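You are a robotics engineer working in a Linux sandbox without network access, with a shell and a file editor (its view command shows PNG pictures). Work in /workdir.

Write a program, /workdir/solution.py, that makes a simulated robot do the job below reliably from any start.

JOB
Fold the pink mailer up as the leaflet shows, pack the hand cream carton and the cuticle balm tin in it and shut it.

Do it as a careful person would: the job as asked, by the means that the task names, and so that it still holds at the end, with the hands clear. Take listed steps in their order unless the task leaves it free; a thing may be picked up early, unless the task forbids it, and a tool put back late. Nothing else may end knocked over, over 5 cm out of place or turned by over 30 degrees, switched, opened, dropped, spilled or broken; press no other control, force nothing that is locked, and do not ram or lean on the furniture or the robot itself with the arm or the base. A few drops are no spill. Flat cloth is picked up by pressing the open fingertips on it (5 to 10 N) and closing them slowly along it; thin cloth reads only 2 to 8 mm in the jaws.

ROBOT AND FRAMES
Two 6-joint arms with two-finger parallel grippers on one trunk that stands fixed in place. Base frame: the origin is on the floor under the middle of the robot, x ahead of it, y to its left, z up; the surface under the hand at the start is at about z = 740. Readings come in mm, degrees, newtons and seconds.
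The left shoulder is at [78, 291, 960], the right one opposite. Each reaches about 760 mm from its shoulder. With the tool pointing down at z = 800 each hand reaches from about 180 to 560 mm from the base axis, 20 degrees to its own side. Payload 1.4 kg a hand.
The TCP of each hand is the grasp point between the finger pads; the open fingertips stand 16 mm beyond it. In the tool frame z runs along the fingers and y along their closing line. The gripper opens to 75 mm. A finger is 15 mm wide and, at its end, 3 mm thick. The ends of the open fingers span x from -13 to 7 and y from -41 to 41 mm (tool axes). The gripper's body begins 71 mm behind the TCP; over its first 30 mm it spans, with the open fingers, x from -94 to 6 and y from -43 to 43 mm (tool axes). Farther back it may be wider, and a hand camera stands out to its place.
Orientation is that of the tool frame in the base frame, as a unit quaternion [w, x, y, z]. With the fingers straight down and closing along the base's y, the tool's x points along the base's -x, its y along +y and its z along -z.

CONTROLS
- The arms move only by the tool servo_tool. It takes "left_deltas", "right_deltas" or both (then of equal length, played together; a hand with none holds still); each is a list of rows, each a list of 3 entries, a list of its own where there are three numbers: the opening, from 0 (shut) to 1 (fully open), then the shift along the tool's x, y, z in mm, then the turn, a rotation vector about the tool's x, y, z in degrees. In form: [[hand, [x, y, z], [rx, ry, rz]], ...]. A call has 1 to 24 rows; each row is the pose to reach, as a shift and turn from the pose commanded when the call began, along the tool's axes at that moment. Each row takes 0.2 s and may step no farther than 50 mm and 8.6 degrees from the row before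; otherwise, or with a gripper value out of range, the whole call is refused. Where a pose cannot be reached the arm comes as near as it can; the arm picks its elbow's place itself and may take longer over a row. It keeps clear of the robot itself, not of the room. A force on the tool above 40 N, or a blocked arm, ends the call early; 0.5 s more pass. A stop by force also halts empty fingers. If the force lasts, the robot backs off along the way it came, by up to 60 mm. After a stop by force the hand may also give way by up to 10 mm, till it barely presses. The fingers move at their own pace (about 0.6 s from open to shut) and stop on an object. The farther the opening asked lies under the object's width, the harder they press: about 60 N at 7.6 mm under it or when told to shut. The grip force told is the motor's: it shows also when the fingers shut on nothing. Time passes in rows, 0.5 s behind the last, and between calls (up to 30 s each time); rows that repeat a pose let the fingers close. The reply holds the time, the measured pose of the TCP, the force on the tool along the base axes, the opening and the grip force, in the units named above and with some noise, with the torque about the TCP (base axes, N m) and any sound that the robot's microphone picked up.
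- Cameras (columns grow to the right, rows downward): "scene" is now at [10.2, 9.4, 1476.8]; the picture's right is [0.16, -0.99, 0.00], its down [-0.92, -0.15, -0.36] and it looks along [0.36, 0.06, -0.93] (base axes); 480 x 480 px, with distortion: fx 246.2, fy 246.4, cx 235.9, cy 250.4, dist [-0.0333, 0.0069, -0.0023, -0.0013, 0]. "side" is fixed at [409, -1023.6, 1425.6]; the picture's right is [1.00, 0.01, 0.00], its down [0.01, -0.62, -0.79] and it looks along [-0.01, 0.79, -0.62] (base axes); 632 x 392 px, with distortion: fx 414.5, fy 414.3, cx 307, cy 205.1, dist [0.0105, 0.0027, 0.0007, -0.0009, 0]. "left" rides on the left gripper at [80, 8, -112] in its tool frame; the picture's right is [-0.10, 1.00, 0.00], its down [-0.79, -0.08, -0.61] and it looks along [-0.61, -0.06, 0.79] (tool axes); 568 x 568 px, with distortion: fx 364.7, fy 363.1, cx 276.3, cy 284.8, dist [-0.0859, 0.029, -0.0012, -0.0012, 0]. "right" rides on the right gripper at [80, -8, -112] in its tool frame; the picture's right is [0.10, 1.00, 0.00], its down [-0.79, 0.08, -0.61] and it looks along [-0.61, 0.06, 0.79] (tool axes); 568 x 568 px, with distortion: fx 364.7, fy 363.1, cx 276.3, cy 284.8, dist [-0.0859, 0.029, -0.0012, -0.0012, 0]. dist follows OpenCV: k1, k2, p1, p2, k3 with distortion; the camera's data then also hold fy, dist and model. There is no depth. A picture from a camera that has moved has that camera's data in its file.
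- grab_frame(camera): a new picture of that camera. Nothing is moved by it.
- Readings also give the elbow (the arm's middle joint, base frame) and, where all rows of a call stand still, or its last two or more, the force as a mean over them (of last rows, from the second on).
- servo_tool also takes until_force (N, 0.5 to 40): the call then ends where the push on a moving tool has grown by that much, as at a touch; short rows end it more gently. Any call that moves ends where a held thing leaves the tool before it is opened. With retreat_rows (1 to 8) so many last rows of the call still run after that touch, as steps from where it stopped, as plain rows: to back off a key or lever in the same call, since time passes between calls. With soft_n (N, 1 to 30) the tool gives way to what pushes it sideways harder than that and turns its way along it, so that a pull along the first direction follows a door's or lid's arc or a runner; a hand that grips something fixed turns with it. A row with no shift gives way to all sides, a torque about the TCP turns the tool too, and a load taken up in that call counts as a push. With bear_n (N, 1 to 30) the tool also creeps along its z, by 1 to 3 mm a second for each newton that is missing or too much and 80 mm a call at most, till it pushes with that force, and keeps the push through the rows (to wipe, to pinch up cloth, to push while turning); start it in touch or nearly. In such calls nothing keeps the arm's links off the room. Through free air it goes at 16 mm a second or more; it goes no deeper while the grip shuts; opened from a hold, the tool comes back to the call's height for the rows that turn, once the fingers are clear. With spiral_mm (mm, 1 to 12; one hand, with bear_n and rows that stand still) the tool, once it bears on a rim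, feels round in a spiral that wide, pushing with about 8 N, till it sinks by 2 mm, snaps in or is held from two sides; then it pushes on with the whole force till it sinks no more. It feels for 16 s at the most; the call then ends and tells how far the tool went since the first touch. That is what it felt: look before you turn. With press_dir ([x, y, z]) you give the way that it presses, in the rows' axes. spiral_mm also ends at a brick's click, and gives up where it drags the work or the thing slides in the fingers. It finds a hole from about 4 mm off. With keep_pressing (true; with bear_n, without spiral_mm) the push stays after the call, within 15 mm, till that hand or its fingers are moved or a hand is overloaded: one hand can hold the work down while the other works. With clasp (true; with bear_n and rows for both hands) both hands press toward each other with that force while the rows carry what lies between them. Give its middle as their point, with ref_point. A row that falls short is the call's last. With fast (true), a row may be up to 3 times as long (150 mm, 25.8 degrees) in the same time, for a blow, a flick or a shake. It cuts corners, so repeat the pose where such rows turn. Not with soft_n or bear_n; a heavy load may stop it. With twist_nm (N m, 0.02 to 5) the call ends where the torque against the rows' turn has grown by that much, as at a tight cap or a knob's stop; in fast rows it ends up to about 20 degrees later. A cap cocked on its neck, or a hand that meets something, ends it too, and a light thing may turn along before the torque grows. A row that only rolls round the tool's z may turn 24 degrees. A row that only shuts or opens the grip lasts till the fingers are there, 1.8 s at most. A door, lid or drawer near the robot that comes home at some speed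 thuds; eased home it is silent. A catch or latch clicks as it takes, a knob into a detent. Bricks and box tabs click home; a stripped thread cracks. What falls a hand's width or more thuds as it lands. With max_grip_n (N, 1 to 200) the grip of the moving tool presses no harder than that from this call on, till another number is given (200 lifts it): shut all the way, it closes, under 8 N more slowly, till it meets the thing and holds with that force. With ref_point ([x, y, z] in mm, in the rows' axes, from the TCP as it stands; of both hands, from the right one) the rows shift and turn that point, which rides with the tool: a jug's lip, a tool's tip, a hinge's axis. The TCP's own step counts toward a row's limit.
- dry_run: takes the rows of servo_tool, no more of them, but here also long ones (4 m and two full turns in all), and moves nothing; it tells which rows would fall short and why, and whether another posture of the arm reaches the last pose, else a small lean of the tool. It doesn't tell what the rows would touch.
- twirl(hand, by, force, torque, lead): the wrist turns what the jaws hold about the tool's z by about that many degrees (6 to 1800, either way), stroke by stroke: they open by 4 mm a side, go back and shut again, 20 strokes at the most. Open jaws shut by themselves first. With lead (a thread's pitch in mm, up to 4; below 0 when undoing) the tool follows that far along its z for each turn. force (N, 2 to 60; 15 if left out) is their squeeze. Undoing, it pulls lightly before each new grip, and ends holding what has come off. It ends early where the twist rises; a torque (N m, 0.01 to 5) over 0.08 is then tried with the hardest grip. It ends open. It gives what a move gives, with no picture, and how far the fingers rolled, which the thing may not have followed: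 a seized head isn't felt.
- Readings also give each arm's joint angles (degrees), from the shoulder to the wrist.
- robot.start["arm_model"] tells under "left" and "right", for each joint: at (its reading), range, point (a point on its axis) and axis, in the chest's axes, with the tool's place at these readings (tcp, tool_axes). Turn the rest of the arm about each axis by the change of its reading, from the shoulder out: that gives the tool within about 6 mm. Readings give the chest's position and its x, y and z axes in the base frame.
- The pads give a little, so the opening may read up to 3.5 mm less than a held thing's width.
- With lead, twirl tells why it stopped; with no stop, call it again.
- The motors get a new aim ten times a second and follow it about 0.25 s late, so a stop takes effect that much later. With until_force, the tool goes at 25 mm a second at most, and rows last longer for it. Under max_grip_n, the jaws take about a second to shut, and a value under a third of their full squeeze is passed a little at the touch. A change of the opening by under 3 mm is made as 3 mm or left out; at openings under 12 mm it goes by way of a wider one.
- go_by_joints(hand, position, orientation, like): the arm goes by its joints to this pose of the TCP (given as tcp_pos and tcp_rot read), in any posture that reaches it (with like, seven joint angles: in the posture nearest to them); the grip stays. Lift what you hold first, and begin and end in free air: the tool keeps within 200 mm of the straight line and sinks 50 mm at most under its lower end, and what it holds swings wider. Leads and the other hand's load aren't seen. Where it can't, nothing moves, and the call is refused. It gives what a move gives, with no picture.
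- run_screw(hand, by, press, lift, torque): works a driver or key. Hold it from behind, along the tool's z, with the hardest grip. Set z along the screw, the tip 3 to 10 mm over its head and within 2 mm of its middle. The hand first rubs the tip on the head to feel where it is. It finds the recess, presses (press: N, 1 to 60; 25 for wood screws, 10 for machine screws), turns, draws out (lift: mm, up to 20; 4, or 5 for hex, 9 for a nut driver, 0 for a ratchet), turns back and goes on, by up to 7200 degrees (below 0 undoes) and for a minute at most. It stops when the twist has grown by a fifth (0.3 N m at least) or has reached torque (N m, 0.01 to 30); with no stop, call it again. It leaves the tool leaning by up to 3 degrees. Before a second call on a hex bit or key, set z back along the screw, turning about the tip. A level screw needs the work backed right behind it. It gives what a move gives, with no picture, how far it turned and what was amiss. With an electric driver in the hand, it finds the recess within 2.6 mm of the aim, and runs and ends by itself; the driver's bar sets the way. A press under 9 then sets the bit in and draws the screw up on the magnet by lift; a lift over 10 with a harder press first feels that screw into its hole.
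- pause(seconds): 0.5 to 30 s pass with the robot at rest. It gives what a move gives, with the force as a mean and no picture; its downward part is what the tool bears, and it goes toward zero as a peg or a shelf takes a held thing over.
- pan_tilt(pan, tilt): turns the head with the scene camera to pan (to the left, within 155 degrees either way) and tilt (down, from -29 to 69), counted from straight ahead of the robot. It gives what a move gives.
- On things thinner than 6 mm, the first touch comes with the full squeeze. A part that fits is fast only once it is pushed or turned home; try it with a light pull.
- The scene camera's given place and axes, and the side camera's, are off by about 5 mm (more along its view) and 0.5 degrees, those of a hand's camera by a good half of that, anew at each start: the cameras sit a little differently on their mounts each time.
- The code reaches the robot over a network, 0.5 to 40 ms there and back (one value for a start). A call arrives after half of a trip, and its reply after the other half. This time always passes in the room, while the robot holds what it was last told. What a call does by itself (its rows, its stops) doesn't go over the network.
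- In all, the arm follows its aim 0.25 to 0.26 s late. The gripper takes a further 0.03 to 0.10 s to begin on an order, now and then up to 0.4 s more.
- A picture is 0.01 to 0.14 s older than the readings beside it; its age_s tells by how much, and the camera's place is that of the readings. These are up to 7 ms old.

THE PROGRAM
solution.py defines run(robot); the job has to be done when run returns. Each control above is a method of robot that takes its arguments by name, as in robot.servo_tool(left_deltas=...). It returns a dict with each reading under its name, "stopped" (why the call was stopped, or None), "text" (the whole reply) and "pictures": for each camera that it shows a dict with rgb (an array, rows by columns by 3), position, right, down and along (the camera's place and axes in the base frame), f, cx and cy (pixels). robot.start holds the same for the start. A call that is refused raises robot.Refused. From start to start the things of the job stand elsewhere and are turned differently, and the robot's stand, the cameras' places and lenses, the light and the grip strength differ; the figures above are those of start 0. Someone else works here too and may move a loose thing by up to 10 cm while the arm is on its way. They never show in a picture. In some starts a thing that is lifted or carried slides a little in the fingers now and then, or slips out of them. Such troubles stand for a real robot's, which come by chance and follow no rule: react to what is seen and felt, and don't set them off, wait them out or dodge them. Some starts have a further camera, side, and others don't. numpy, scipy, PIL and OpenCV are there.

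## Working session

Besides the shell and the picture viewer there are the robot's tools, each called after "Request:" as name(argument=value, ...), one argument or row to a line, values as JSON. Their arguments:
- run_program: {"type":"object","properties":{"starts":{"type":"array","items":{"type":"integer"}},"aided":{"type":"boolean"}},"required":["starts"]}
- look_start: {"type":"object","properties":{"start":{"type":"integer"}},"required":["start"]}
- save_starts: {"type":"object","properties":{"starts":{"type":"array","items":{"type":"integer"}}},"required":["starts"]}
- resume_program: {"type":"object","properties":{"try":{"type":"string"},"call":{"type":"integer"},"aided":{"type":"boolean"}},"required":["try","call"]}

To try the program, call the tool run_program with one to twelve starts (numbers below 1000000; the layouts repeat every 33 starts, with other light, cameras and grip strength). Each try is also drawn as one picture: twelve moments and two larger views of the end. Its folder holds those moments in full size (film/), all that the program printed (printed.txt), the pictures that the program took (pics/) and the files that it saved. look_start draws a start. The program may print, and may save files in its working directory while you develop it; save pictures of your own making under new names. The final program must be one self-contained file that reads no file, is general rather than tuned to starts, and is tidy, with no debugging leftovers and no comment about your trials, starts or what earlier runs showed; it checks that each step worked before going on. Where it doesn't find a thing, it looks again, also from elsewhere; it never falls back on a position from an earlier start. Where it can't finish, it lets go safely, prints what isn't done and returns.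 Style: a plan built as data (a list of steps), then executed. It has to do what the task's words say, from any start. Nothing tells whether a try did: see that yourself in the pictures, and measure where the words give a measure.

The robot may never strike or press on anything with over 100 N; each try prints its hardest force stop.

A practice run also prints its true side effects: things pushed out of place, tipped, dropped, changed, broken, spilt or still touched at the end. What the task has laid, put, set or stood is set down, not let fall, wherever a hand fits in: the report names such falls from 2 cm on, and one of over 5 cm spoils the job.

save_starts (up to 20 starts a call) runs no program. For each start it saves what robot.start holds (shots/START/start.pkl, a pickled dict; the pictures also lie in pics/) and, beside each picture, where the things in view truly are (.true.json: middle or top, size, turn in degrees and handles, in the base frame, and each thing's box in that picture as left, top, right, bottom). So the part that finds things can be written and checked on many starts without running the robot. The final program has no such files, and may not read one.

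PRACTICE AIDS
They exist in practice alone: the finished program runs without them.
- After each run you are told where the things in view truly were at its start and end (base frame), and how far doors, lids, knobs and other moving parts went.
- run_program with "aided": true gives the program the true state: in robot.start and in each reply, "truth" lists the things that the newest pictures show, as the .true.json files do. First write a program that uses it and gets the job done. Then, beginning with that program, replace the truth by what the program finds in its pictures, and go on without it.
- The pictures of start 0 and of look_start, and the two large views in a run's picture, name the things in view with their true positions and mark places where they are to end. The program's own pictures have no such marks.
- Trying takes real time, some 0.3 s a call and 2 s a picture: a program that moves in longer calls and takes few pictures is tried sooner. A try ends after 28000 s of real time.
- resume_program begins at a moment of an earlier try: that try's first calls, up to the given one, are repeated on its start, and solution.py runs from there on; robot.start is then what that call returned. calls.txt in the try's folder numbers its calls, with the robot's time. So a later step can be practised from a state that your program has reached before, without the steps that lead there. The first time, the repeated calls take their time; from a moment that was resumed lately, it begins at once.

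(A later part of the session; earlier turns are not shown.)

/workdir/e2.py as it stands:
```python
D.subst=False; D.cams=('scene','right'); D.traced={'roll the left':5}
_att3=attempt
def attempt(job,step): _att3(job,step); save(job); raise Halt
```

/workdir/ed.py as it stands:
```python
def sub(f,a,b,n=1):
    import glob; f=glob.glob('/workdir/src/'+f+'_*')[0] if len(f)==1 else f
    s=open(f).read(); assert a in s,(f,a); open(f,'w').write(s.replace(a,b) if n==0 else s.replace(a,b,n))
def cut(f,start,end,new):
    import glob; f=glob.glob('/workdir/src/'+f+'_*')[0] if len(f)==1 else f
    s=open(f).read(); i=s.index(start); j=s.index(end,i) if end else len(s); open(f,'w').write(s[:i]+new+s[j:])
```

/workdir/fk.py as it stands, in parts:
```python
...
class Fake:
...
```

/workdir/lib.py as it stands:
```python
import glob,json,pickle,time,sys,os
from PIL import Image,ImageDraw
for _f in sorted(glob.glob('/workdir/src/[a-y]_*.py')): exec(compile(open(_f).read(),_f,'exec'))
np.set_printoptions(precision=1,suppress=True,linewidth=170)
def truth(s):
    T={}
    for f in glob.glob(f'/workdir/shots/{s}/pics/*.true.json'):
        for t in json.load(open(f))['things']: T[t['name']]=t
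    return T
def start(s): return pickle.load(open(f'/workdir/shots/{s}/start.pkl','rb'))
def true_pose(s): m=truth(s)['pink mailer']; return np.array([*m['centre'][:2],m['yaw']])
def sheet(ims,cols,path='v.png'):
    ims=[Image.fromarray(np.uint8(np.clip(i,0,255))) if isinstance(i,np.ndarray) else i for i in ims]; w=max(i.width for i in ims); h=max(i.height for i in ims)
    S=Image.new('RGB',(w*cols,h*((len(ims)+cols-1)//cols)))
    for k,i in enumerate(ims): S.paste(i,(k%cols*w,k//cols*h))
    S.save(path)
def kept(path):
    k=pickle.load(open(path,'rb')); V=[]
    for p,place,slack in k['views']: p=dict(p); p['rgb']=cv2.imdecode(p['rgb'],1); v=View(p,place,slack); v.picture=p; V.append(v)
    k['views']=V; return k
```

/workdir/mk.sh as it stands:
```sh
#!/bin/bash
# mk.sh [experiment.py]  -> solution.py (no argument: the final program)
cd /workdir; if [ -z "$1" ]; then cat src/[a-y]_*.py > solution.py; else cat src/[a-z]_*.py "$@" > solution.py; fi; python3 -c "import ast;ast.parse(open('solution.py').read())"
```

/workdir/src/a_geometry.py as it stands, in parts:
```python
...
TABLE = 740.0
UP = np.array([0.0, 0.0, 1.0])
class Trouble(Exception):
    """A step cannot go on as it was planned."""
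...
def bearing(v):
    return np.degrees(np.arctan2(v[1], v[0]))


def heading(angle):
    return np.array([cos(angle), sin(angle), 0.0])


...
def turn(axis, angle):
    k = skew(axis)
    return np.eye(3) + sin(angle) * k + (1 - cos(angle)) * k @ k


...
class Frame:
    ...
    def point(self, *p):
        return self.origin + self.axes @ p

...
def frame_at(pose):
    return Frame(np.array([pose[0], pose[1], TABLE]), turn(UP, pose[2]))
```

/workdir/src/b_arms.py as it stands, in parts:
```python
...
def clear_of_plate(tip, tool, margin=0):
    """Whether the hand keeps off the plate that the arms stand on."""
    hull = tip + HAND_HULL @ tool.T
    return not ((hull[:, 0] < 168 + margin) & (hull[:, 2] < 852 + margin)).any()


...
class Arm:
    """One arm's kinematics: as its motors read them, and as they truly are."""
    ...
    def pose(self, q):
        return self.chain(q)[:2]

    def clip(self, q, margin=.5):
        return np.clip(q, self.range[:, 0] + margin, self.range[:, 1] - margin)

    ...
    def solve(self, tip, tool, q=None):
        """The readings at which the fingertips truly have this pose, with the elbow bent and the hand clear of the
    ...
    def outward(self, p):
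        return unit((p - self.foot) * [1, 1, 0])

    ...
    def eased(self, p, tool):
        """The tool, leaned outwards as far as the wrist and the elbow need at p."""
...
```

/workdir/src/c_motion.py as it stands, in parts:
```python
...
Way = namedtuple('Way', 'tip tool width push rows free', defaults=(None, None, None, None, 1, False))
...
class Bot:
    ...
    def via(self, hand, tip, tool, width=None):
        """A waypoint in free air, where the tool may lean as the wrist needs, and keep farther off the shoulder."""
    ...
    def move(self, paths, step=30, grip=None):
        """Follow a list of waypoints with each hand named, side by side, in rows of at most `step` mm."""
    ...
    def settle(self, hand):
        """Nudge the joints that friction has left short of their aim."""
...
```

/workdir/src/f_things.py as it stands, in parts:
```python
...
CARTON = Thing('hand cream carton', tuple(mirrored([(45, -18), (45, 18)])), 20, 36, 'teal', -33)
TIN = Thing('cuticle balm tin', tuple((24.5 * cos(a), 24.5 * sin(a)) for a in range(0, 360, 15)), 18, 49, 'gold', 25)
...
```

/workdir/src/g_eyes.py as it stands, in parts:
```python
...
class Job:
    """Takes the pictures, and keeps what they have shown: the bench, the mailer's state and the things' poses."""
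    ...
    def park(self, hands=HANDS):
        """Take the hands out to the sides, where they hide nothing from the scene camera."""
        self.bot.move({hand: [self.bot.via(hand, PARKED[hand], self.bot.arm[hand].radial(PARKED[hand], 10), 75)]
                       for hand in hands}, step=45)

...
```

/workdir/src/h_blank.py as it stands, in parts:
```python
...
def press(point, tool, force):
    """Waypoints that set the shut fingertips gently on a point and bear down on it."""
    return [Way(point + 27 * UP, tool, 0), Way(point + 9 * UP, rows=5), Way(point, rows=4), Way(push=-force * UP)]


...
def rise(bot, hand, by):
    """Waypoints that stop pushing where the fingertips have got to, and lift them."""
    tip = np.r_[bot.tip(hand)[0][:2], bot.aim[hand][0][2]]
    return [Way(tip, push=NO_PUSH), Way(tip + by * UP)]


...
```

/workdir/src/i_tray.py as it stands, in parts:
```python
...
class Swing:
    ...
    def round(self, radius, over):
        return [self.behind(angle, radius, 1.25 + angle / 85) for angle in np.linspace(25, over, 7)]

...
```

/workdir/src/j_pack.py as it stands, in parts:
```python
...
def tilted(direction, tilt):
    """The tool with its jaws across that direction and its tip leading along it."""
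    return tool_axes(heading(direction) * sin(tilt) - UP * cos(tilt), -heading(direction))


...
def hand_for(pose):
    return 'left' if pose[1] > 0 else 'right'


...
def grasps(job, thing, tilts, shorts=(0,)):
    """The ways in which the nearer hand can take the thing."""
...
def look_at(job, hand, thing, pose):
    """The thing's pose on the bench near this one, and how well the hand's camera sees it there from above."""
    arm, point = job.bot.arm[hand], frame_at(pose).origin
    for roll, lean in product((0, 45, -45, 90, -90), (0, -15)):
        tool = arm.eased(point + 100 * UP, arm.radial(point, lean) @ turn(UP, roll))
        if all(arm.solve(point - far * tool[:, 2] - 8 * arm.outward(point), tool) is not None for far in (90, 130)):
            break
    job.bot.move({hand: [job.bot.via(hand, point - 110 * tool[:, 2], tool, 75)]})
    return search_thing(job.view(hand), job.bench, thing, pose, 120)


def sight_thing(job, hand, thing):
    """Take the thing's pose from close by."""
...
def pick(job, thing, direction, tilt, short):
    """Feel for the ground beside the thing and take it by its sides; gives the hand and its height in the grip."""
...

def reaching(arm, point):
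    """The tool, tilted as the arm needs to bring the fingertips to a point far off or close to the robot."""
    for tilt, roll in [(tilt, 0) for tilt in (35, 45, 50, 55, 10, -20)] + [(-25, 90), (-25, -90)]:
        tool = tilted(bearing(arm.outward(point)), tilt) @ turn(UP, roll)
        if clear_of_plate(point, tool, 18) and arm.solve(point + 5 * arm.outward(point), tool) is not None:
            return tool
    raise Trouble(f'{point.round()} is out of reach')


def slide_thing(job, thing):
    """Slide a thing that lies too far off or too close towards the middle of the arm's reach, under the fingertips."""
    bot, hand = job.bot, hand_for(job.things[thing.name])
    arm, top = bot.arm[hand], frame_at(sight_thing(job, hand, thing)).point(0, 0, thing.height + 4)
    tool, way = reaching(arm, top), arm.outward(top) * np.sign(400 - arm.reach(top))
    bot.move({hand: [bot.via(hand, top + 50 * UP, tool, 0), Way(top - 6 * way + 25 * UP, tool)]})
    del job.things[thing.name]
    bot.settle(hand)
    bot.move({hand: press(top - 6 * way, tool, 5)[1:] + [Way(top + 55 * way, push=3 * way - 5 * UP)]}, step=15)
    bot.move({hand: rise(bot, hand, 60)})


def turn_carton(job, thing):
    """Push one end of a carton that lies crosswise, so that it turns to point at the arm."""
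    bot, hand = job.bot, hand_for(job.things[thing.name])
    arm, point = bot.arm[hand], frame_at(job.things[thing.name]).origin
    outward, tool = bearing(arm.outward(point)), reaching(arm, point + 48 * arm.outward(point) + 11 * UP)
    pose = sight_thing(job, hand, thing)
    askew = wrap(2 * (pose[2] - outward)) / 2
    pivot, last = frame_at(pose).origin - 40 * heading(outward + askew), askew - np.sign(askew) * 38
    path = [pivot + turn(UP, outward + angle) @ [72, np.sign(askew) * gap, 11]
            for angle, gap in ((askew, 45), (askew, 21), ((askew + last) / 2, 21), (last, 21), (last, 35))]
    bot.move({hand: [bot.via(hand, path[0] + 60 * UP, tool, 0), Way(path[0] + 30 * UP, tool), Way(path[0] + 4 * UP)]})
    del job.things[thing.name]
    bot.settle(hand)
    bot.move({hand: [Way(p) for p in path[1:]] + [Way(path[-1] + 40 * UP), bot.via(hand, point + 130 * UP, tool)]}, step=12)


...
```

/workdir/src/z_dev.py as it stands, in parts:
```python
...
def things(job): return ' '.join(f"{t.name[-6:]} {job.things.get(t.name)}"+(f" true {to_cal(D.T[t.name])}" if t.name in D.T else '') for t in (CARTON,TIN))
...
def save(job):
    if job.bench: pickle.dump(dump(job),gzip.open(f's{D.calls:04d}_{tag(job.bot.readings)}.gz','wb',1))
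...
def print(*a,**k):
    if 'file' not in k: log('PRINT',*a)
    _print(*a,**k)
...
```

```bash
cd /workdir; grep -E 'thing|STEP|PRINT|!!|blank' runs/085_start42/log.txt | cut -c1-170 | head -24; grep -E 'thing|STEP|PRINT|!!|blank' runs/085_start36/log.txt | cut -c1-170 | sed -n '4,24p'; grep -h -c STEP runs/085_*/log.txt | xargs; for s in 35 36 38 39 41 43 44 45 46; do echo $s $(grep STEP runs/085_start$s/log.txt | awk '{print $3$5$6}' | uniq -c | awk '$1>1{printf "%s:%d ",$2,$1}') $(grep -E '!!.*(40 N|blocked|reach)' runs/085_start$s/log.txt | grep -oE '[a-z_]+:[0-9]+ F.*'); done
```

```text
0 STEP find the blank and calibrate t=0
65   thing carton [237 292  59] 0.77 err [-9.  4.  2.]
65   thing lm tin [ 259 -297    0] 0.75 err [  1.   6. 106.]
65 blank [324.1 -10.4 307. ] edge 184.0 lead right carton [237 292  59] true [236.  292.2  58. ] lm tin [ 259 -297    0] true [ 258.  -298.6 -105. ]
71 STEP put the hand cream carton aside t=104
73   thing carton [233 293  58] 0.91 err [-3.   0.8  0. ]
83 PRINT put the hand cream carton aside: the grip missed the hand cream carton
92 STEP put the hand cream carton aside t=134
94   thing carton [168 271  66] 0.50 err [1.6 1.  4. ]
94 PRINT put the hand cream carton aside: the hand cream carton lies elsewhere than it was seen
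103 STEP put the hand cream carton aside t=148
105   thing carton [167 270  66] 0.58 err [0.6 0.  4. ]
105 PRINT put the hand cream carton aside: [167. 270. 764.] is out of reach
114 STEP put the hand cream carton aside t=158
116   thing carton [166 270  65] 0.58 err [-0.4  0.   3. ]
116 PRINT put the hand cream carton aside: [166. 270. 764.] is out of reach
125 STEP put the hand cream carton aside t=169
127   thing carton [164 270  61] 0.56 err [-2.4  0.  -1. ]
127 PRINT put the hand cream carton aside: [164. 270. 764.] is out of reach
136 STEP put the hand cream carton aside t=181
137   !! ["left hand out of reach, approached as far as the arm can: row 9 (row 9: the arm would meet the robot's body; short by 3.0 mm and 1.0 degrees)"] look_at:7 F 3 0
138 PRINT put the hand cream carton aside: the left hand fell short of its pose
147 STEP put the hand cream carton aside t=194
149   thing carton [172 270  69] 0.02 err [5.6 0.  7. ]
65 blank [452.8 228.8 180.9] edge 240.0 lead left carton [491 438  96] true [488.6 439.3 -84.1] lm tin [ 487 -138    0] true [ 489.4 -141.7   23.9]
71 STEP put the hand cream carton aside t=100
73   thing carton [488 440  95] 0.96 err [ -0.6   0.7 179.1]
86   thing carton [356.  496.   33.7] 0.96 err [  0.3   1.7 179.8]
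92 STEP put the cuticle balm tin aside t=131
94   thing lm tin [ 489 -141    0] 0.87 err [ -0.4   0.7 -23.9]
102 PRINT put the cuticle balm tin aside: the grip missed the cuticle balm tin
111 STEP put the cuticle balm tin aside t=155
113   thing lm tin [ 412 -126    0] 0.74 err [  0.8   0.9 -26.9]
113 PRINT put the cuticle balm tin aside: the cuticle balm tin lies elsewhere than it was seen
121 STEP put the cuticle balm tin aside t=166
123   thing lm tin [ 411 -126    0] 0.86 err [ -0.2   0.9 -26.9]
145   thing lm tin [ 377.  -398.   -17.4] 0.87 err [-1.4  0.4 -1.2]
151 STEP lay the blank sideways t=201
162 STEP lift the front wall t=219
178 STEP lift the front wall t=251
194 STEP lift the tuck flap t=275
206 STEP lift the tuck flap t=300
222 STEP raise the back wall t=324
238 STEP fold the front and the back wall up t=358
257 STEP turn the box to face the robot t=402
30 32 30 31 29 13 30 29 31 31
35 layblanksideways:2 liftfrontwall:2 lifttuckflap:2 turnboxto:2 liftleftside:2 liftrightside:2 drag_blank:12 F 4 1
36 putcuticlebalm:3 liftfrontwall:2 lifttuckflap:2 turnboxto:2 liftleftside:2 liftrightside:2
38 liftfrontwall:2 lifttuckflap:2 turnboxto:2 liftleftside:2 liftrightside:2 seat_tabs:7 F 0 6
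39 layblanksideways:2 liftfrontwall:2 lifttuckflap:2 turnboxto:2 liftleftside:2 liftrightside:2
41 liftfrontwall:2 lifttuckflap:2 turnboxto:2 liftleftside:2 liftrightside:2
43 liftfrontwall:2 lifttuckflap:2 turnboxto:2 liftleftside:2 liftrightside:2
44 liftfrontwall:2 lifttuckflap:2 turnboxto:2 liftleftside:2 liftrightside:2
45 layblanksideways:2 liftfrontwall:2 lifttuckflap:2 turnboxto:2 liftleftside:2 liftrightside:2
46 layblanksideways:2 liftfrontwall:2 lifttuckflap:2 turnboxto:2 liftleftside:2 liftrightside:2
```

```bash
cd /workdir && ls runs/085_start42/film | head -20; python3 - <<'E'
from PIL import Image
import glob
fs=sorted(glob.glob('/workdir/runs/085_start42/film/*'))
im=Image.open('/workdir/runs/085_start42/film.png'); print(im.size); im.crop((0,600,1280,1000)).save('/workdir/v.png')
E
```

```text
00_0s.png
01_18s.png
02_41s.png
03_69s.png
04_97s.png
05_108s.png
06_133s.png
07_155s.png
08_177s.png
09_200s.png
10_231s.png
11_275s.png
(1280, 1000)
```

View /workdir/v.png

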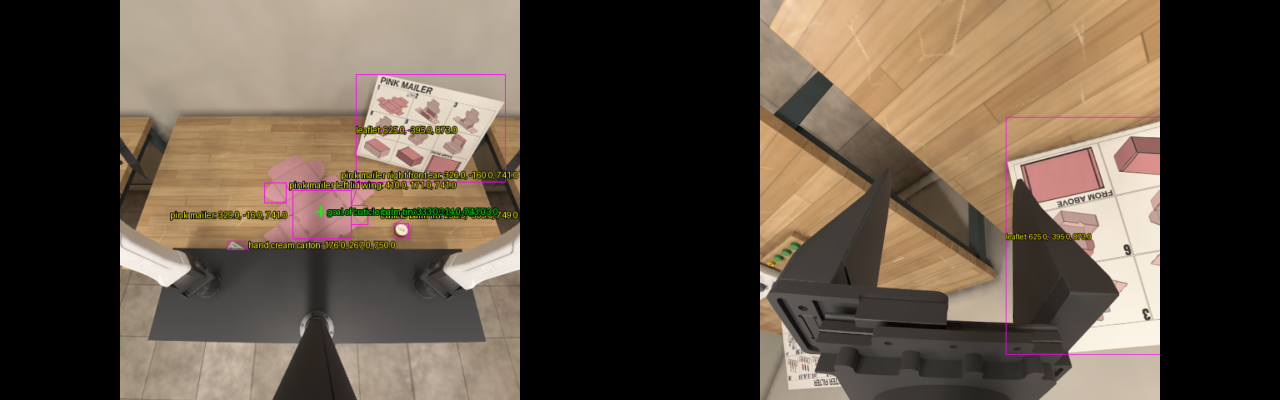

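```bash
cd /workdir && cat src/g_eyes.py src/f_things.py
```

```text
# ======================================================================================================== looking

PARKED = {hand: np.array([290, -SIDE[hand] * 520, 975.0]) for hand in HANDS}
MIDDLE = (0, 78, 0)                                 # of the flat blank


def calibration_poses(arm, blank, count):
    """Postures as unlike each other as can be, from which the hand's camera sees the flat blank well."""
    random, found = np.random.default_rng(0), []
    for roll, side, lean, far, *target in random.uniform([-105, -50, -15, 210, -70, 10], [105, 50, 45, 300, 70, 130],
                                                         (40 * count, 6)):
        target = blank.point(*target, 0)
        out = arm.outward(target)
        tool = turn(out, side) @ arm.radial(target, lean) @ turn(UP, roll)
        sight = tool @ [-.61, 0, .79]
        tip = target - far * sight - tool @ [80, 0, -128]
        if sight[2] < -.55 and (tip + HAND_HULL @ tool.T)[:, 2].min() > TABLE + 70 and clear_of_plate(tip, tool, 25):
            q = arm.solve(tip, tool)
            if q is not None and q[2] > 45 and q[3] < 84 and abs(q[5]) < 112:
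                found.append((q, tip, tool))
    joints, chosen = np.array([q for q, _, _ in found]) * [3, 2, 2, 1, 1, .5], [0]
    while len(chosen) < min(count, len(found)):
        chosen.append(int(np.linalg.norm(joints[:, None] - joints[chosen], axis=2).min(1).argmax()))
    return [found[k][1:] for k in sorted(chosen, key=lambda k: found[k][0][5])]


class Job:
    """Takes the pictures, and keeps what they have shown: the bench, the mailer's state and the things' poses."""

    def __init__(self, robot):
        self.bot, self.tries = Bot(robot), Counter()
        self.state = self.seen = self.scene_place = self.bench = self.lead = self.depth = None
        self.things, self.packed, self.lid_home = {}, set(), False
        self.moved, self.fixed = set(), set()

    @property
    def box(self):
        return frame_at(self.state)

    def angle(self, name):
        return self.state[SLOT[name]]

    def expect(self, angles):
        """Note where creases should come to rest; the next look seeks them over their whole range."""
        self.state = changed(self.state, angles)
        self.moved |= set(angles)

    def fix(self, angles):
        """Note creases that are held at these angles from now on."""
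        self.state, self.seen = changed(self.state, angles), changed(self.seen, angles)
        self.fixed |= set(angles)

    def picture(self, camera):
        return self.bot.call('grab_frame', camera=camera)['pictures'][camera]

    def mount(self, hand, picture):
        (tcp, tool), (at, look) = read_pose(self.bot.readings, hand), read_camera(picture)
        return (at - tcp) @ tool, tool.T @ look

    def view(self, camera):
        picture = self.picture(camera)
        if camera == 'scene':
            return View(picture, self.scene_place or read_camera(picture), SCENE_SLACK)
        place = self.bot.arm[camera].camera(*self.bot.posture(camera), self.mount(camera, picture))[0]
        return View(picture, place, HAND_SLACK)

    def park(self, hands=HANDS):
        """Take the hands out to the sides, where they hide nothing from the scene camera."""
        self.bot.move({hand: [self.bot.via(hand, PARKED[hand], self.bot.arm[hand].radial(PARKED[hand], 10), 75)]
                       for hand in hands}, step=45)

    def find_blank(self):
        view = self.view('scene')
        flat, _ = search_mailer(view, np.r_[420, 0, 0, np.zeros(len(CREASES))], range(0, 360, 6))
        fit = fit_mailer(flat, np.r_[10, 10, 4, np.zeros(len(CREASES))], [view])
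        if fit.share < .6:
            raise Trouble('the flat blank is not in sight')
        return fit.state, view

    def sight_blank(self, hand, state, reach):
        """Where the hand's camera is, as the flat blank tells it."""
        picture, blank = self.picture(hand), frame_at(state)
        posture, mount = self.bot.posture(hand), self.mount(hand, picture)
        view = View(picture, self.bot.arm[hand].camera(*posture, mount)[0], np.full(6, reach / 3))
        fit = fit_mailer(state, np.zeros(len(state)), [view], np.geomspace(reach, 3, 6))
        at, look = fit.places[0]
        if fit.share > .6 and fit.matched > 40:
            return Sighting(hand, posture, mount, (blank.local(at), blank.axes.T @ look), fit.information)

    def calibrate(self):
        """Learn where the hands and the cameras truly are, from many views of the flat blank."""
        self.scene_place = None
        self.bot.call('pan_tilt', pan=0, tilt=66)
        self.park()
        first, _ = self.find_blank()
        state, sightings = first.copy(), []
        for hand in HANDS:
            self.bot.arm[hand].cal = CAL_MEAN.copy()
            for k, (tip, tool) in enumerate(calibration_poses(self.bot.arm[hand], frame_at(first), 14)):
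                with suppress(Trouble):
                    self.bot.move({hand: [Way(tip, tool, free=True)]}, step=45)
                seen = self.sight_blank(hand, state, 40 if k < 4 else 20)
                if seen:
                    sightings.append(seen)
                    state[:3] = calibrate_arms(self.bot.arm, sightings, first[:3])
            self.park([hand])
        last, view = self.find_blank()
        if length(last[:2] - first[:2]) > 2.5 or abs(wrap(last[2] - first[2])) > 1:
            raise Trouble('the blank has been moved')
        if min(sum(seen.hand == hand for seen in sightings) for hand in HANDS) < 8:
            raise Trouble('too few views show the blank')
        view.slack = np.r_[6, 6, 8, 3, 3, 3]
        view.place = self.scene_place = fit_mailer(state, np.zeros(len(state)), [view]).places[0]
        self.state, self.seen, self.bench = state, state.copy(), Bench(view, state)
        self.depth = max(390, self.bench.edge + 100)
        self.lead = 'left' if 80 < state[2] % 360 < 260 else 'right'
        for thing in (CARTON, TIN):
            pose, score = search_bench(view, self.bench, thing)
            if score > .45:
                self.things[thing.name] = pose

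    def lookout(self, hand):
        """Where a hand's camera sees the whole mailer, aslant from its own side."""
        corners = np.vstack(panel_corners(self.state))[:, :2]
        centre = np.r_[(corners.min(0) + corners.max(0)) / 2, TABLE]
        tip = np.array([np.clip(centre[0] - 75, 270, 420), centre[1] - SIDE[hand] * 225, TABLE + 200])
        out = unit((tip - centre) * [1, 1, 0])
        return self.bot.via(hand, tip, tool_axes(-out * sin(28) - UP * cos(28), out), 75)

    def fitted(self, state, views, shift=6):
        slack = np.r_[shift, shift, shift / 3, [0 if name in self.fixed else 10 if name in self.moved else 3
                                                 for name in CREASES]]
        fit = fit_mailer(state, slack, views)
        return fit._replace(state=np.r_[fit.state[:3], np.maximum(fit.state[3:], 0)])

    def look(self):
        """Bring the mailer's state up to date from both hands' cameras and the scene camera."""
        self.bot.move({hand: [self.lookout(hand)] for hand in HANDS}, step=40, grip=200)
        views = [self.view(camera) for camera in (*HANDS, 'scene')]
        self.bot.restart()
        self.interpret(views)

    def look_again(self):
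        """Seek the mailer all over the bench, with every folded crease in doubt, and look from where it is found."""
        self.park()
        self.state = search_mailer(self.view('scene'), self.state, range(-180, 180, 6))[0]
        self.moved |= {name for name in CREASES if self.angle(name) > 5}
        self.look()

    def best_fit(self, guess, views):
        sought = search_mailer(views[-1], guess, range(-30, 31, 6))[0]
        fit = max((self.fitted(state, views) for state in (guess, sought)), key=lambda fit: fit.matched)
        state = fit.state
        for name in (name for name in CREASES if name in self.moved - self.fixed):
            state = changed(state, {name: search_crease(state, views, name, np.arange(0, 121, 5))})
        return max(fit, self.fitted(state, views), key=lambda fit: fit.matched)

    def interpret(self, views):
        """Begin from the state that is expected; if that fits badly, from the one seen last, or from halfway."""
        fits = []
        for part in (0, 1, .5):
            if not any(fit.share > .75 for fit in fits):
                fits.append(self.best_fit(self.state + part * (self.seen - self.state), views))
        fit = max(fits, key=lambda fit: fit.matched * fit.share)
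        if fit.share < .55:
            raise Trouble('the mailer is not seen as expected')
        self.state, self.seen, self.moved = fit.state, fit.state.copy(), set()

    def refine(self, hand):
        """Check from close by that the mailer lies where it was seen, and take its pose from there."""
        view = self.view(hand)
        view.slack = 2.5 * HAND_SLACK
        fit = fit_mailer(self.state, np.r_[2.5, 2.5, .8, np.where(self.state[3:] > 5, 5, .5)], [view])
        if fit.share < .45:
            raise Trouble('the mailer is not where it was seen')
        self.state, view.place = np.r_[fit.state[:3], self.state[3:]], fit.places[0]
        return view


# ================================================================================================ bench and things

Thing = namedtuple('Thing', 'name outline height width mark u')      # u is where it goes in the box
CARTON = Thing('hand cream carton', tuple(mirrored([(45, -18), (45, 18)])), 20, 36, 'teal', -33)
TIN = Thing('cuticle balm tin', tuple((24.5 * cos(a), 24.5 * sin(a)) for a in range(0, 360, 15)), 18, 49, 'gold', 25)


def search_thing(view, bench, thing, pose, radius, floor=0):
    """The pose within `radius` at which the view shows the thing best, and how well (1 at best)."""
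    mark = getattr(view, thing.mark)
    evidence = np.float32(np.where(view.lit, 2 * np.maximum(view.pale, mark) - 1, mark - (view.pink > .3)))
    top, at = TABLE + floor + thing.height, view.place[0]
    for radius, cell, turns in ((radius, 3, range(0, 180, 10)), (9, 1, range(-9, 10))):
        half, margin = int(radius / cell), int(85 / cell)
        x, y = (np.indices((2 * (half + margin) + 1,) * 2) - half - margin) * cell + pose[:2, None, None]
        points = np.stack([x, y, np.full(x.shape, top)], -1)
        pixels, places = view.project(points), points[margin:-margin, margin:-margin]
        on_bench = bench.room(places) + bench.room(places + [40, 0, 0]) > 0      # the robot may hide the near edge
        seen, marked, found = sample(evidence, pixels, 0), sample(mark, pixels, 0), []
        for yaw in pose[2] + np.array(turns if thing is CARTON else [0]):
            corners = thing.outline @ turn(UP, yaw)[:2, :2].T
            foot = corners + (at[:2] - pose[:2] - corners) * thing.height / (at[2] - TABLE - floor)
            hull = cv2.convexHull(np.int32((np.r_[corners, foot][:, ::-1] / cell + margin) * 16))
            inside = cv2.fillConvexPoly(np.zeros((2 * margin + 1,) * 2, np.uint8), hull, 255, cv2.LINE_AA, 4) / 255
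            ring = cv2.dilate(inside, cv2.getStructuringElement(cv2.MORPH_ELLIPSE, (18 // cell + 1,) * 2)) - inside
            shape = cv2.matchTemplate(seen, np.float32(inside / inside.sum() - ring / ring.sum()) / 2, cv2.TM_CCORR)
            colour = cv2.matchTemplate(marked, np.float32(inside / inside.sum()), cv2.TM_CCORR)
            _, score, _, (column, row) = cv2.minMaxLoc(shape * np.clip(colour / .04, 0, 1) * on_bench)
            found.append((score, np.r_[pose[:2] + cell * np.array([row - half, column - half]), yaw]))
        score, pose = max(found, key=lambda f: f[0])
    return pose, score


def search_bench(view, bench, thing):
    return search_thing(view, bench, thing, np.r_[450, 0, 0], 650)


def read_map(chart, points, outside):
    return sample(chart, to_cells(points).reshape(-1, *np.shape(points)[-2:-1] or [1], 2), outside).squeeze()


class Bench:
    """The bench top as the scene camera shows it: where it ends and where something else stands on it."""

    def __init__(self, view, state):
        card = view.from_above(view.card) > .5
        wood = view.from_above(view.wood) > .5
        _, parts = cv2.connectedComponents(cv2.morphologyEx(np.uint8(wood | card), cv2.MORPH_OPEN, np.ones((5, 5))))
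        bare = parts == np.bincount(parts[outline_map(view, state) > 0], minlength=2)[1:].argmax() + 1
        wood = cv2.morphologyEx(np.uint8(bare & wood), cv2.MORPH_OPEN, np.ones((5, 5)))
        top = cv2.fillConvexPoly(np.zeros(MAP_SIZE, np.uint8), cv2.convexHull(cv2.findNonZero(wood)), 1)
        free = cv2.morphologyEx(np.uint8(bare | (top == 0)), cv2.MORPH_CLOSE, np.ones((23, 23))) & top
        taken = cv2.morphologyEx(top & ~free, cv2.MORPH_OPEN, np.ones((13, 13)))
        self.room_map = CELL * cv2.distanceTransform(free, cv2.DIST_L2, 5)
        self.gap_map = CELL * cv2.distanceTransform(1 - taken, cv2.DIST_L2, 5)
        self.edge = MAP_CORNER[0] + CELL * top[:, int(to_cells([0, 0])[0])].argmax()

    def room(self, points):
        """How far these points lie inside the bare part of the top."""
        return read_map(self.room_map, points, 0)

    def gap(self, points):
        """How far these points lie from whatever else stands on the top."""
        return read_map(self.gap_map, points, 999)
```

```bash
cd /workdir && cat > p.py <<'E'
exec(open('ed.py').read())
cut('j','def reaching','def turn_carton','''def reaching(arm, point):
    """The tool, tilted as the arm needs to bring the fingertips to a point far off or close to the robot."""
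    tools = [tilted(bearing(arm.outward(point)), tilt) for tilt in (35, 45, 50, 55, 10, -20)]
    tools += [tilted(0, tilt) @ turn(UP, roll) for tilt in (-25, -35, -45) for roll in (0, 90, -90, 60, -60)]
    for tool in tools:
        if clear_of_plate(point + 12 * heading(0), tool, 20) and all(
                arm.solve(point + z * UP + out * arm.outward(point), tool) is not None for z, out in ((0, 5), (30, 0))):
            return tool
    raise Trouble(f'{point.round()} is out of reach')


def slide_thing(job, thing):
    """Draw a thing that lies close to the robot, or far off, to where the arm can take it, under the fingertips."""
    bot, hand = job.bot, hand_for(job.things[thing.name])
    arm, lying = bot.arm[hand], frame_at(sight_thing(job, hand, thing))
    way = heading(0) if lying.origin[0] < 280 else -arm.outward(lying.origin)
    inner = np.abs(thing.outline).max(0) - 14
    spot = lying.point(*np.clip(50 * (way @ lying.axes)[:2], -inner, inner), thing.height + 4)
    tool, end = reaching(arm, spot), spot + 60 * way
    bot.move({hand: [bot.via(hand, spot + 60 * UP + 25 * way, tool, 0), Way(spot + 27 * UP, tool, rows=4)]})
    del job.things[thing.name]
    bot.settle(hand)
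    bot.move({hand: press(spot, tool, 5)[1:] + [Way(end, arm.eased(end, tool), push=3 * way - 5 * UP)]}, step=15)
    bot.move({hand: rise(bot, hand, 60)})


''')
sub('j',"""    arm, point = job.bot.arm[hand], frame_at(pose).origin
    for roll, lean""","""    arm, point = job.bot.arm[hand], np.r_[max(pose[0], 215), pose[1], TABLE]
    for roll, lean""")
E
python3 p.py; sed -i 's/clear_of_plate(point + 12 \* heading(0), tool, 20)/clear_of_plate(point, tool, 8)/' src/j_pack.py; ./mk.sh; cat > t8.py <<'E'
exec(open('/workdir/lib.py').read()); exec(open('/workdir/fk.py').read())
Arm.give=lambda s,q,p:np.zeros(6)
for thing,yaw in ((CARTON,60),(CARTON,90),(CARTON,0),(TIN,0)):
  for x in (165,180,195,215,240):
    row=''
    for y in range(10,560,60):
        r=Fake(9); job=Job(r); job.park(); job.state=np.r_[400,0,0,np.zeros(16)]; job.things={thing.name:np.array([x,y,yaw],float)}; job.view=lambda *a:None
        globals()['search_thing']=lambda v,b,t,p,*a:(p,1)
        try:
            g=next(grasps(job,thing,(20,35,5,45,-10,-25,50),(0,28) if thing is CARTON else (0,)),None)
            if g: pick(job,thing,*g); row+='G'
            else: slide_thing(job,thing); row+='s'
            if any('#' in k[1] for k in r.found): row=row[:-1]+'#'
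        except Trouble as e: row+='G' if 'grip missed' in str(e) else 'r' if 'out of' in str(e) else traceback.extract_tb(e.__traceback__)[1].name[0].upper()+str(traceback.extract_tb(e.__traceback__)[1].lineno%100)
        row+=' '
    print(thing.name[-3:],yaw,x,row)
E
sed -i '1s/^/import traceback; /' t8.py; python3 t8.py
```

```text
ton 60 165 s s s s s s s s s s 
ton 60 180 s s s s s s s s s s 
ton 60 195 s s s s s s s s s s 
ton 60 215 G G s s s s s s s s 
ton 60 240 G G G G G G G G G G 
ton 90 165 r r r r r r r r r r 
ton 90 180 s s s s s s s s s s 
ton 90 195 s s s s s s s s s s 
ton 90 215 s s s s s s s s s s 
ton 90 240 G G G G G G G G G G 
ton 0 165 s s s s s s s s s s 
ton 0 180 s s s s s s s s s s 
ton 0 195 G G G G s s G G G G 
ton 0 215 G G G G G G G G G G 
ton 0 240 G G G G G G G G G G 
tin 0 165 r r r r r r r r r r 
tin 0 180 s s s s s s s s s s 
tin 0 195 s s s s s s s s s s 
tin 0 215 G G G G G G G G G G 
tin 0 240 G G G G G G G G G G 
```

```bash
cd /workdir && cat > p.py <<'E'
exec(open('ed.py').read())
sub('j',"""    tool, end = reaching(arm, spot), spot + 60 * way""","""    spot[0] = max(spot[0], 178)
    tool, end = reaching(arm, spot), spot + 60 * way""")
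E
python3 p.py; echo "D.subst=False; D.stop='lay the blank'" > e2.py; ./mk.sh e2.py
```

```text
(no output)
```

Request:
resume_program(
  try="runs/085_start42",
  call=103,
  aided=true,
)

```text
start 42: the program ran to its end; ended at 239 s after 65 calls; force stops 0; side effects: none; picture: runs/086_start42/film.png
truly, at the start (base frame, mm): pink mailer middle [329.0, -16.0, 741.0], turned -54.0 degrees; hand cream carton middle [246.0, 288.0, 750.0], turned 57.0 degrees; pink mailer inside top [333.0, -14.0, 743.0], turned -54.0 degrees; cuticle balm tin middle [258.0, -303.0, 749.0], turned -106.0 degrees; pink mailer left outer wall middle [256.0, 85.0, 741.0], turned to -0.0 degrees (shut 90.0, open 0.0); pink mailer left wall top middle [236.0, 114.0, 741.0], turned to 0.0 degrees (shut 90.0, open 0.0); pink mailer left inner wall middle [216.0, 141.0, 741.0], turned to 0.0 degrees (shut 90.0, open 0.0); pink mailer left back ear middle [333.0, 128.0, 741.0], turned to 0.0 degrees (shut 90.0, open 0.0); pink mailer left front ear middle [192.0, 27.0, 741.0], turned to -0.0 degrees (shut 90.0, open 0.0); pink mailer right front ear middle [326.0, -160.0, 741.0], turned to -0.0 degrees (shut 90.0, open 0.0); pink mailer front wall middle [258.0, -67.0, 741.0], turned to 0.0 degrees (shut 90.0, open 0.0); pink mailer back wall middle [401.0, 35.0, 741.0], turned to -0.0 degrees (shut 90.0, open 0.0); pink mailer right outer wall middle [402.0, -118.0, 741.0], turned to -0.0 degrees (shut 90.0, open 0.0); pink mailer right wall top middle [423.0, -146.0, 741.0], turned to 0.0 degrees (shut 90.0, open 0.0); pink mailer left lid wing middle [410.0, 171.0, 741.0], turned to 0.0 degrees (shut 90.0, open 0.0); pink mailer right inner wall middle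 [443.0, -174.0, 741.0], turned to 0.0 degrees (shut 90.0, open 0.0)
truly, at the end (base frame, mm): pink mailer middle [329.0, -16.0, 741.0], turned -54.0 degrees; hand cream carton middle [396.0, 393.0, 750.0], turned 16.0 degrees; pink mailer inside top [333.0, -14.0, 743.0], turned -54.0 degrees; cuticle balm tin middle [374.0, -405.0, 749.0], turned -35.0 degrees; pink mailer right front ear middle [326.0, -160.0, 741.0], turned to -0.0 degrees (shut 90.0, open 0.0); pink mailer left back ear middle [333.0, 128.0, 741.0], turned to 0.0 degrees (shut 90.0, open 0.0); pink mailer left lid wing middle [410.0, 171.0, 741.0], turned to 0.0 degrees (shut 90.0, open 0.0); pink mailer left inner wall middle [216.0, 141.0, 741.0], turned to 0.0 degrees (shut 90.0, open 0.0); pink mailer left wall top middle [236.0, 114.0, 741.0], turned to 0.0 degrees (shut 90.0, open 0.0); pink mailer left outer wall middle [256.0, 85.0, 741.0], turned to -0.0 degrees (shut 90.0, open 0.0); pink mailer right wall top middle [423.0, -146.0, 741.0], turned to 0.0 degrees (shut 90.0, open 0.0); pink mailer right outer wall middle [402.0, -118.0, 741.0], turned to -0.0 degrees (shut 90.0, open 0.0); pink mailer right inner wall middle [443.0, -174.0, 741.0], turned to 0.0 degrees (shut 90.0, open 0.0); pink mailer front wall middle [258.0, -67.0, 741.0], turned to 0.0 degrees (shut 90.0, open 0.0); pink mailer back wall middle [401.0, 35.0, 741.0], turned to -0.0 degrees (shut 90.0, open 0.0); pink mailer lid middle [471.0, 86.0, 741.0], turned to -0.0 degrees (shut 90.0, open 0.0)
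truly, parts that move: pink mailer left outer wall turns from 90 (shut) to 0 (open) degrees: -0 at the start, -0 to -0 on the way, -0 at the end; pink mailer left wall top turns from 90 (shut) to 0 (open) degrees: 0 at the start, 0 to 0 on the way, 0 at the end; pink mailer left inner wall turns from 90 (shut) to 0 (open) degrees: 0 at the start, 0 to 0 on the way, 0 at the end; pink mailer left back ear turns from 90 (shut) to 0 (open) degrees: 0 at the start, 0 to 0 on the way, 0 at the end; pink mailer left front ear turns from 90 (shut) to 0 (open) degrees: -0 at the start, -0 to -0 on the way, -0 at the end; pink mailer right front ear turns from 90 (shut) to 0 (open) degrees: -0 at the start, -0 to -0 on the way, -0 at the end; pink mailer front wall turns from 90 (shut) to 0 (open) degrees: 0 at the start, 0 to 0 on the way, 0 at the end; pink mailer back wall turns from 90 (shut) to 0 (open) degrees: -0 at the start, -0 to -0 on the way, -0 at the end
```

```bash
cd /workdir && grep -E 'thing|STEP|PRINT|!!|blank' runs/086_start42/log.txt | cut -c1-200 | head -24
```

```text
105 STEP put the hand cream carton aside t=149
107   thing carton [168 269  69] 0.53 err [ 1.6 -1.   7. ]
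113   thing carton [231 271  64] 0.76 err [ 0.6 -0.1  2. ]
119 STEP put the hand cream carton aside t=172
121   thing carton [228 271  62] 0.86 err [-2.4 -0.1  0. ]
138   thing carton [382.  401.   17.4] 0.96 err [-2.2  1.3  0.4]
144 STEP put the cuticle balm tin aside t=205
146   thing lm tin [ 258 -298    0] 0.87 err [  0.    0.6 105. ]
162   thing lm tin [ 377.  -397.   -17.3] 0.85 err [ 1.3  1.6 16.7]
```

```bash
cd /workdir; ./mk.sh; cat mk.sh; awk 'length>120{print FILENAME":"FNR": "length}' src/[a-y]*.py | xargs; python3 - <<'E'
import ast,re,collections
s=open('solution.py').read(); t=ast.parse(s)
names=collections.Counter(re.findall(r'[A-Za-z_]\w*',s))
for n in ast.walk(t):
    if isinstance(n,(ast.FunctionDef,ast.ClassDef)) and names[n.name]<2: print('unused def',n.name)
    if isinstance(n,(ast.Import,ast.ImportFrom)):
        for a in n.names:
            if names[(a.asname or a.name)]<2: print('unused import',a.name)
for n in t.body:
    if isinstance(n,ast.Assign):
        for x in ast.walk(n):
            if isinstance(x,ast.Name) and isinstance(x.ctx,ast.Store) and names[x.id]<2: print('unused const',x.id)
for f in ast.walk(t):
    if isinstance(f,ast.FunctionDef):
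        st={x.id for x in ast.walk(f) if isinstance(x,ast.Name) and isinstance(x.ctx,ast.Store)}|{a.arg for a in f.args.args}; ld={x.id for x in ast.walk(f) if isinstance(x,ast.Name) and isinstance(x.ctx,ast.Load)}
        if st-ld-{'_','self'}: print(f.name,st-ld-{'_'})
E
sed -n 1,32p src/a_geometry.py; cat src/k_lid.py
```

```text
#!/bin/bash
# mk.sh [experiment.py]  -> solution.py (no argument: the final program)
cd /workdir; if [ -z "$1" ]; then cat src/[a-y]_*.py > solution.py; else cat src/[a-z]_*.py "$@" > solution.py; fi; python3 -c "import ast;ast.parse(open('solution.py').read())"
src/h_blank.py:63: 134 src/h_blank.py:79: 125 src/h_blank.py:99: 123 src/h_blank.py:159: 124 src/h_blank.py:165: 124 src/h_blank.py:185: 123 src/h_blank.py:190: 125 src/i_tray.py:21: 129 src/i_tray.py:55: 121 src/i_tray.py:80: 121 src/i_tray.py:157: 125 src/i_tray.py:160: 124 src/i_tray.py:212: 121 src/j_pack.py:10: 126 src/j_pack.py:203: 124 src/k_lid.py:112: 125 src/k_lid.py:117: 123 src/y_plan.py:16: 123 src/y_plan.py:23: 132 src/y_plan.py:24: 129 src/y_plan.py:28: 131 src/y_plan.py:29: 127 src/y_plan.py:32: 128 src/y_plan.py:33: 124
unused const FRONT
"""Fold the pink mailer, pack the hand cream carton and the cuticle balm tin in it, and shut it.

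Lengths are in mm, angles in degrees and forces in N. The mailer's own axes are u (to the right, seen from its
front), v (towards the lid) and z (up from the table). The mailer is tracked as rigid panels joined by creases.
PLAN, at the end of this file, lists the steps. Each is tried till its test, made on new pictures, is passed.
"""
import re
from collections import Counter, namedtuple
from contextlib import suppress
from functools import partial
from itertools import product

import cv2
import numpy as np
from scipy.spatial.transform import Rotation

# ======================================================================================================= geometry

TABLE = 740.0
UP = np.array([0.0, 0.0, 1.0])


class Trouble(Exception):
    """A step cannot go on as it was planned."""


def sin(angle):
    return np.sin(np.radians(angle))


def cos(angle):
    return np.cos(np.radians(angle))
# ========================================================================================================= the lid

TUCKED = 70                 # the lid rests farther down than this only with its tuck flap behind the front wall


def hold_ridge(job, hand, back, v=-12):
    """Pin the box down by a side wall, outside the lid's way: one fingertip on its ridge and the other beside it."""
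    bot, k, tool = job.bot, SIDE[hand], job.box.tool([-.6 * SIDE[hand], back, -1], [0, -1, 0])
    bot.move({hand: [bot.via(hand, job.box.point(k * 125, -40, 120), tool)]})
    job.refine(hand)
    out = job.box.vector(k, 0, 0)
    tip = job.box.point(k * 89, v, 67) - 6 * tool[:, 0] + 4 * across(tool, out)
    bot.move({hand: [Way(tip + 18 * UP, tool, 8, rows=5)]})
    bot.settle(hand)
    bot.move({hand: [Way(tip, rows=3), Way(push=-18 * UP - 1.5 * out)]})


def fold_wing(job, hand):
    """Break a wing's crease in a pinch, which spares the lid's; then push it well past square and hold it there."""
    bot, name = job.bot, f'{hand} wing'
    hold_ridge(job, OTHER[hand], .65)
    wing = Swing(job, hand, name, (SIDE[hand] * 82, TUCK - LID + 50), WING_LEAN)

    def pinch(angle, radius, width, rows=1):
        tip, out = wing.hinge + radius * wing.ray(angle) + (4 + max(0, radius - 25) * .6) * UP, wing.ray(max(angle, 12))
        return Way(tip, bot.arm[hand].eased(tip, tool_axes(-out - UP, out)), width, rows=rows)

    first = job.angle(name)
    job.expect({name: 95})
    if first < 20:
        bot.move({hand: [pinch(12, 110, 45)._replace(free=True), pinch(5, 70, 45), pinch(0, 22, 45),
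                         pinch(5, 22, 0, 4)]}, grip=25)
        bot.move({hand: [pinch(angle, 22, 0) for angle in (25, 45, 62)] + [Way(rows=3)]}, step=20)
        bot.move({hand: [Way(width=50, rows=3), pinch(45, 90, 50)]})
    bot.move({hand: [wing.behind(20, 100)._replace(free=True), wing.behind(-5, 75), wing.behind(0, 46)]})
    bot.move({hand: wing.round(42, 160)}, step=20)
    bot.wait(8)
    bot.move({hand: wing.back(42, 160) + [wing.behind(45, 100), job.lookout(hand)]}, step=20)
    bot.move({OTHER[hand]: let_up(bot, OTHER[hand], 70)})


def on_tuck(job, lid, tuck, u, along, off=0):
    """A point `off` outside the tuck flap's middle plane, `along` from its crease; and the flap's inward normal."""
    flap = panel_frames(changed(job.state, {'lid': lid, 'tuck': tuck}))['tuck']
    return flap.point(u, TUCK + along, CARD / 2 - off), flap.vector(0, 0, 1)


def over_lid(job, hand, back, side):
    """The tool with its jaws fore and aft, leaning back towards the robot and out to the hand's side."""
    k = SIDE[hand]
    return job.box.tool([-k * sin(side), cos(side) * sin(back), -cos(side) * cos(back)], [k, 0, 0])


def fold_tuck(job, hand):
    """Bend the tuck flap forwards in a pinch, then push it past square with the outer finger and hold it there."""
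    bot, u, lid, first = job.bot, SIDE[hand] * 10, job.angle('lid'), job.angle('tuck')
    hold_ridge(job, OTHER[hand], .3)

    def pinch(angle, along, width, rows=1):
        tool = over_lid(job, hand, lid + angle, np.interp(lid + angle, [16, 60], [40, 25]))
        return Way(on_tuck(job, lid, angle, u, along)[0], tool, width, rows=rows)

    def bear(lid, angle, back, side, width, moments):
        """The outer fingertip on the flap, with these moments (N mm) about the lid's crease and the flap's."""
        tip, *turned = (on_tuck(job, lid + a, angle + b, u, 36, 2)[0] for a, b in ((0, 0), (1, 0), (0, 1)))
        tool, push = over_lid(job, hand, back, side), np.linalg.lstsq(np.degrees(turned - tip), moments, rcond=1e-3)[0]
        return Way(tip - across(tool, job.box.vector(0, cos(back), sin(back))) * (width / 2 + 1.5), tool, width, push)

    start = pinch(first + 10, 100, 60)
    bot.move({hand: [bot.via(hand, start.tip + job.box.vector(9 * u, -80, -10), start.tool, 60), start,
                     pinch(first + 5, 70, 60), pinch(first, 32, 60), pinch(first, 32, 0, 5)]}, grip=25)
    job.expect({'tuck': 68, 'lid': lid})
    bot.move({hand: [pinch(angle, 32, 0) for angle in np.linspace(first, 80, 5)[1:]] + [Way(rows=10)]}, step=20)
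    bot.move({hand: [bear(lid, 84, 78, 25, 12, (100, 150)), bear(lid, 90, 72, 22, 24, (100, 180))]}, step=10)
    bot.move({hand: [bear(lid + 2, 100, 60, 15, 36, (100, 200)), bear(lid + 5, 113, 50, 15, 36, (120, 240))]}, step=15)
    bot.wait(5)
    tip = bot.aim[hand][0]
    bot.move({hand: [Way(tip + job.box.vector(0, -5, 25), push=NO_PUSH), Way(tip + job.box.vector(0, -30, 50)),
                     Way(tip + job.box.vector(3 * u, -30, 100)), job.lookout(hand)]})
    bot.move({OTHER[hand]: let_up(bot, OTHER[hand], 70)})


def bend_lid(job, hand):
    """Draw the lid forwards from behind, and hold it there till its crease has set."""
    bot, k, first = job.bot, SIDE[hand], job.angle('lid')
    hold_ridge(job, OTHER[hand], .3, 10)

    def behind(angle, moment=0, off=2, up=0):
        at, inward = on_tuck(job, angle, 0, -k * 25, -24, off + max(0, 16 - angle) * .4)
        tool = bot.arm[hand].eased(at + up * UP, job.box.tool([-.5 * k, .25, -1], [0, -1, 0]))
        return Way(at - 6 * tool[:, 0] + up * UP, tool, 0, inward * moment / (LID - 24))

    above = behind(first, off=12, up=60)
    bot.move({hand: [bot.via(hand, above.tip + job.box.vector(k * 90, -70, 0), above.tool, 0),
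                     bot.via(hand, above.tip, above.tool), behind(first, off=9)]})
    job.expect({'lid': 40})
    bot.move({hand: [behind(angle, 200) for angle in np.linspace(first + 5, 68, 6)]}, step=12)
    bot.wait(6)
    bot.move({hand: [behind(55), behind(40, off=5), behind(35, off=10, up=40), job.lookout(hand)]}, step=20)
    bot.move({OTHER[hand]: let_up(bot, OTHER[hand], 70)})


def shut_lid(job, hand):
    """Draw the lid down with the back finger while the front finger steers the tuck flap in, and press it home."""
    bot, k, lid, tuck = job.bot, SIDE[hand], job.angle('lid'), job.angle('tuck')
    hold_ridge(job, OTHER[hand], .3, 10)

    def hook(angle, back, moment=0, width=60, off=2, up=0):
        """The back finger on the lid, just behind the tuck flap's crease."""
        apex, inward = on_tuck(job, angle, 0, -k * 20, 0, off)
        slope = max(angle, back)
        tip = apex + job.box.vector(0, 21 * sin(slope) - width / 2 * cos(back), up - 21 * cos(slope) - width / 2 * sin(back))
        return Way(tip, over_lid(job, hand, back, 25), width, inward * moment / (LID - 21))

    def vee(angle, flap, along, lid_moment, flap_moment):
        """The back finger on the lid and the front finger on the tuck flap."""
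        (top, down), (face, inward) = on_tuck(job, angle, 0, -k * 20, -22, 2), on_tuck(job, angle, flap, -k * 20, along, 2)
        u, on_face = job.box.vector(1, 0, 0), flap_moment / along
        on_top = max(0, lid_moment - on_face * (along + LID * cos(flap))) / (LID - 22)
        tool = tool_axes(np.cross(unit(top - face), u) * cos(15) - k * u * sin(15), k * u)
        return Way((top + face) / 2, tool, length(top - face), on_top * down + on_face * inward)

    above = hook(lid, 15, off=10, up=55)
    bot.move({hand: [bot.via(hand, above.tip + job.box.vector(k * 90, -70, 0), above.tool, 60),
                     bot.via(hand, above.tip, above.tool), hook(lid, 8, off=10, up=8)]})
    bot.settle(hand)
    job.expect({'lid': 90, 'tuck': 90})
    if lid < TUCKED:
        bot.move({hand: [hook(max(lid, 45), 4, 100), hook(54, 0, 120, 58)]}, step=15)
        bot.move({hand: [vee(53, tuck + 12, 38, 120, 110), vee(53, 98, 35, 120, 160), vee(53, 112, 33, 120, 190),
                         Way(rows=3), vee(62, 112, 32, 170, 190), vee(69, 110, 30, 220, 190), Way(rows=2),
                         vee(72, 100, 20, 230, 100), hook(74, 16, 230, 36), hook(74, 12, 230)]}, step=15)
    bot.move({hand: [hook(max(lid, 82), 14, 300), hook(91, 16, 800)]}, step=15)
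    bot.wait(8)
    short = bot.tip(hand)[0][2] - bot.aim[hand][0][2]
    bot.move({hand: [hook(90, 16), hook(90, 16, up=70)]})
    bot.move({OTHER[hand]: let_up(bot, OTHER[hand], 70)})
    bot.wait(5)
    job.lid_home = short < 6


def shut(job):
    """Whether the lid was felt to go home, and is seen to have stayed there."""
    return job.lid_home and job.angle('lid') > 81
```

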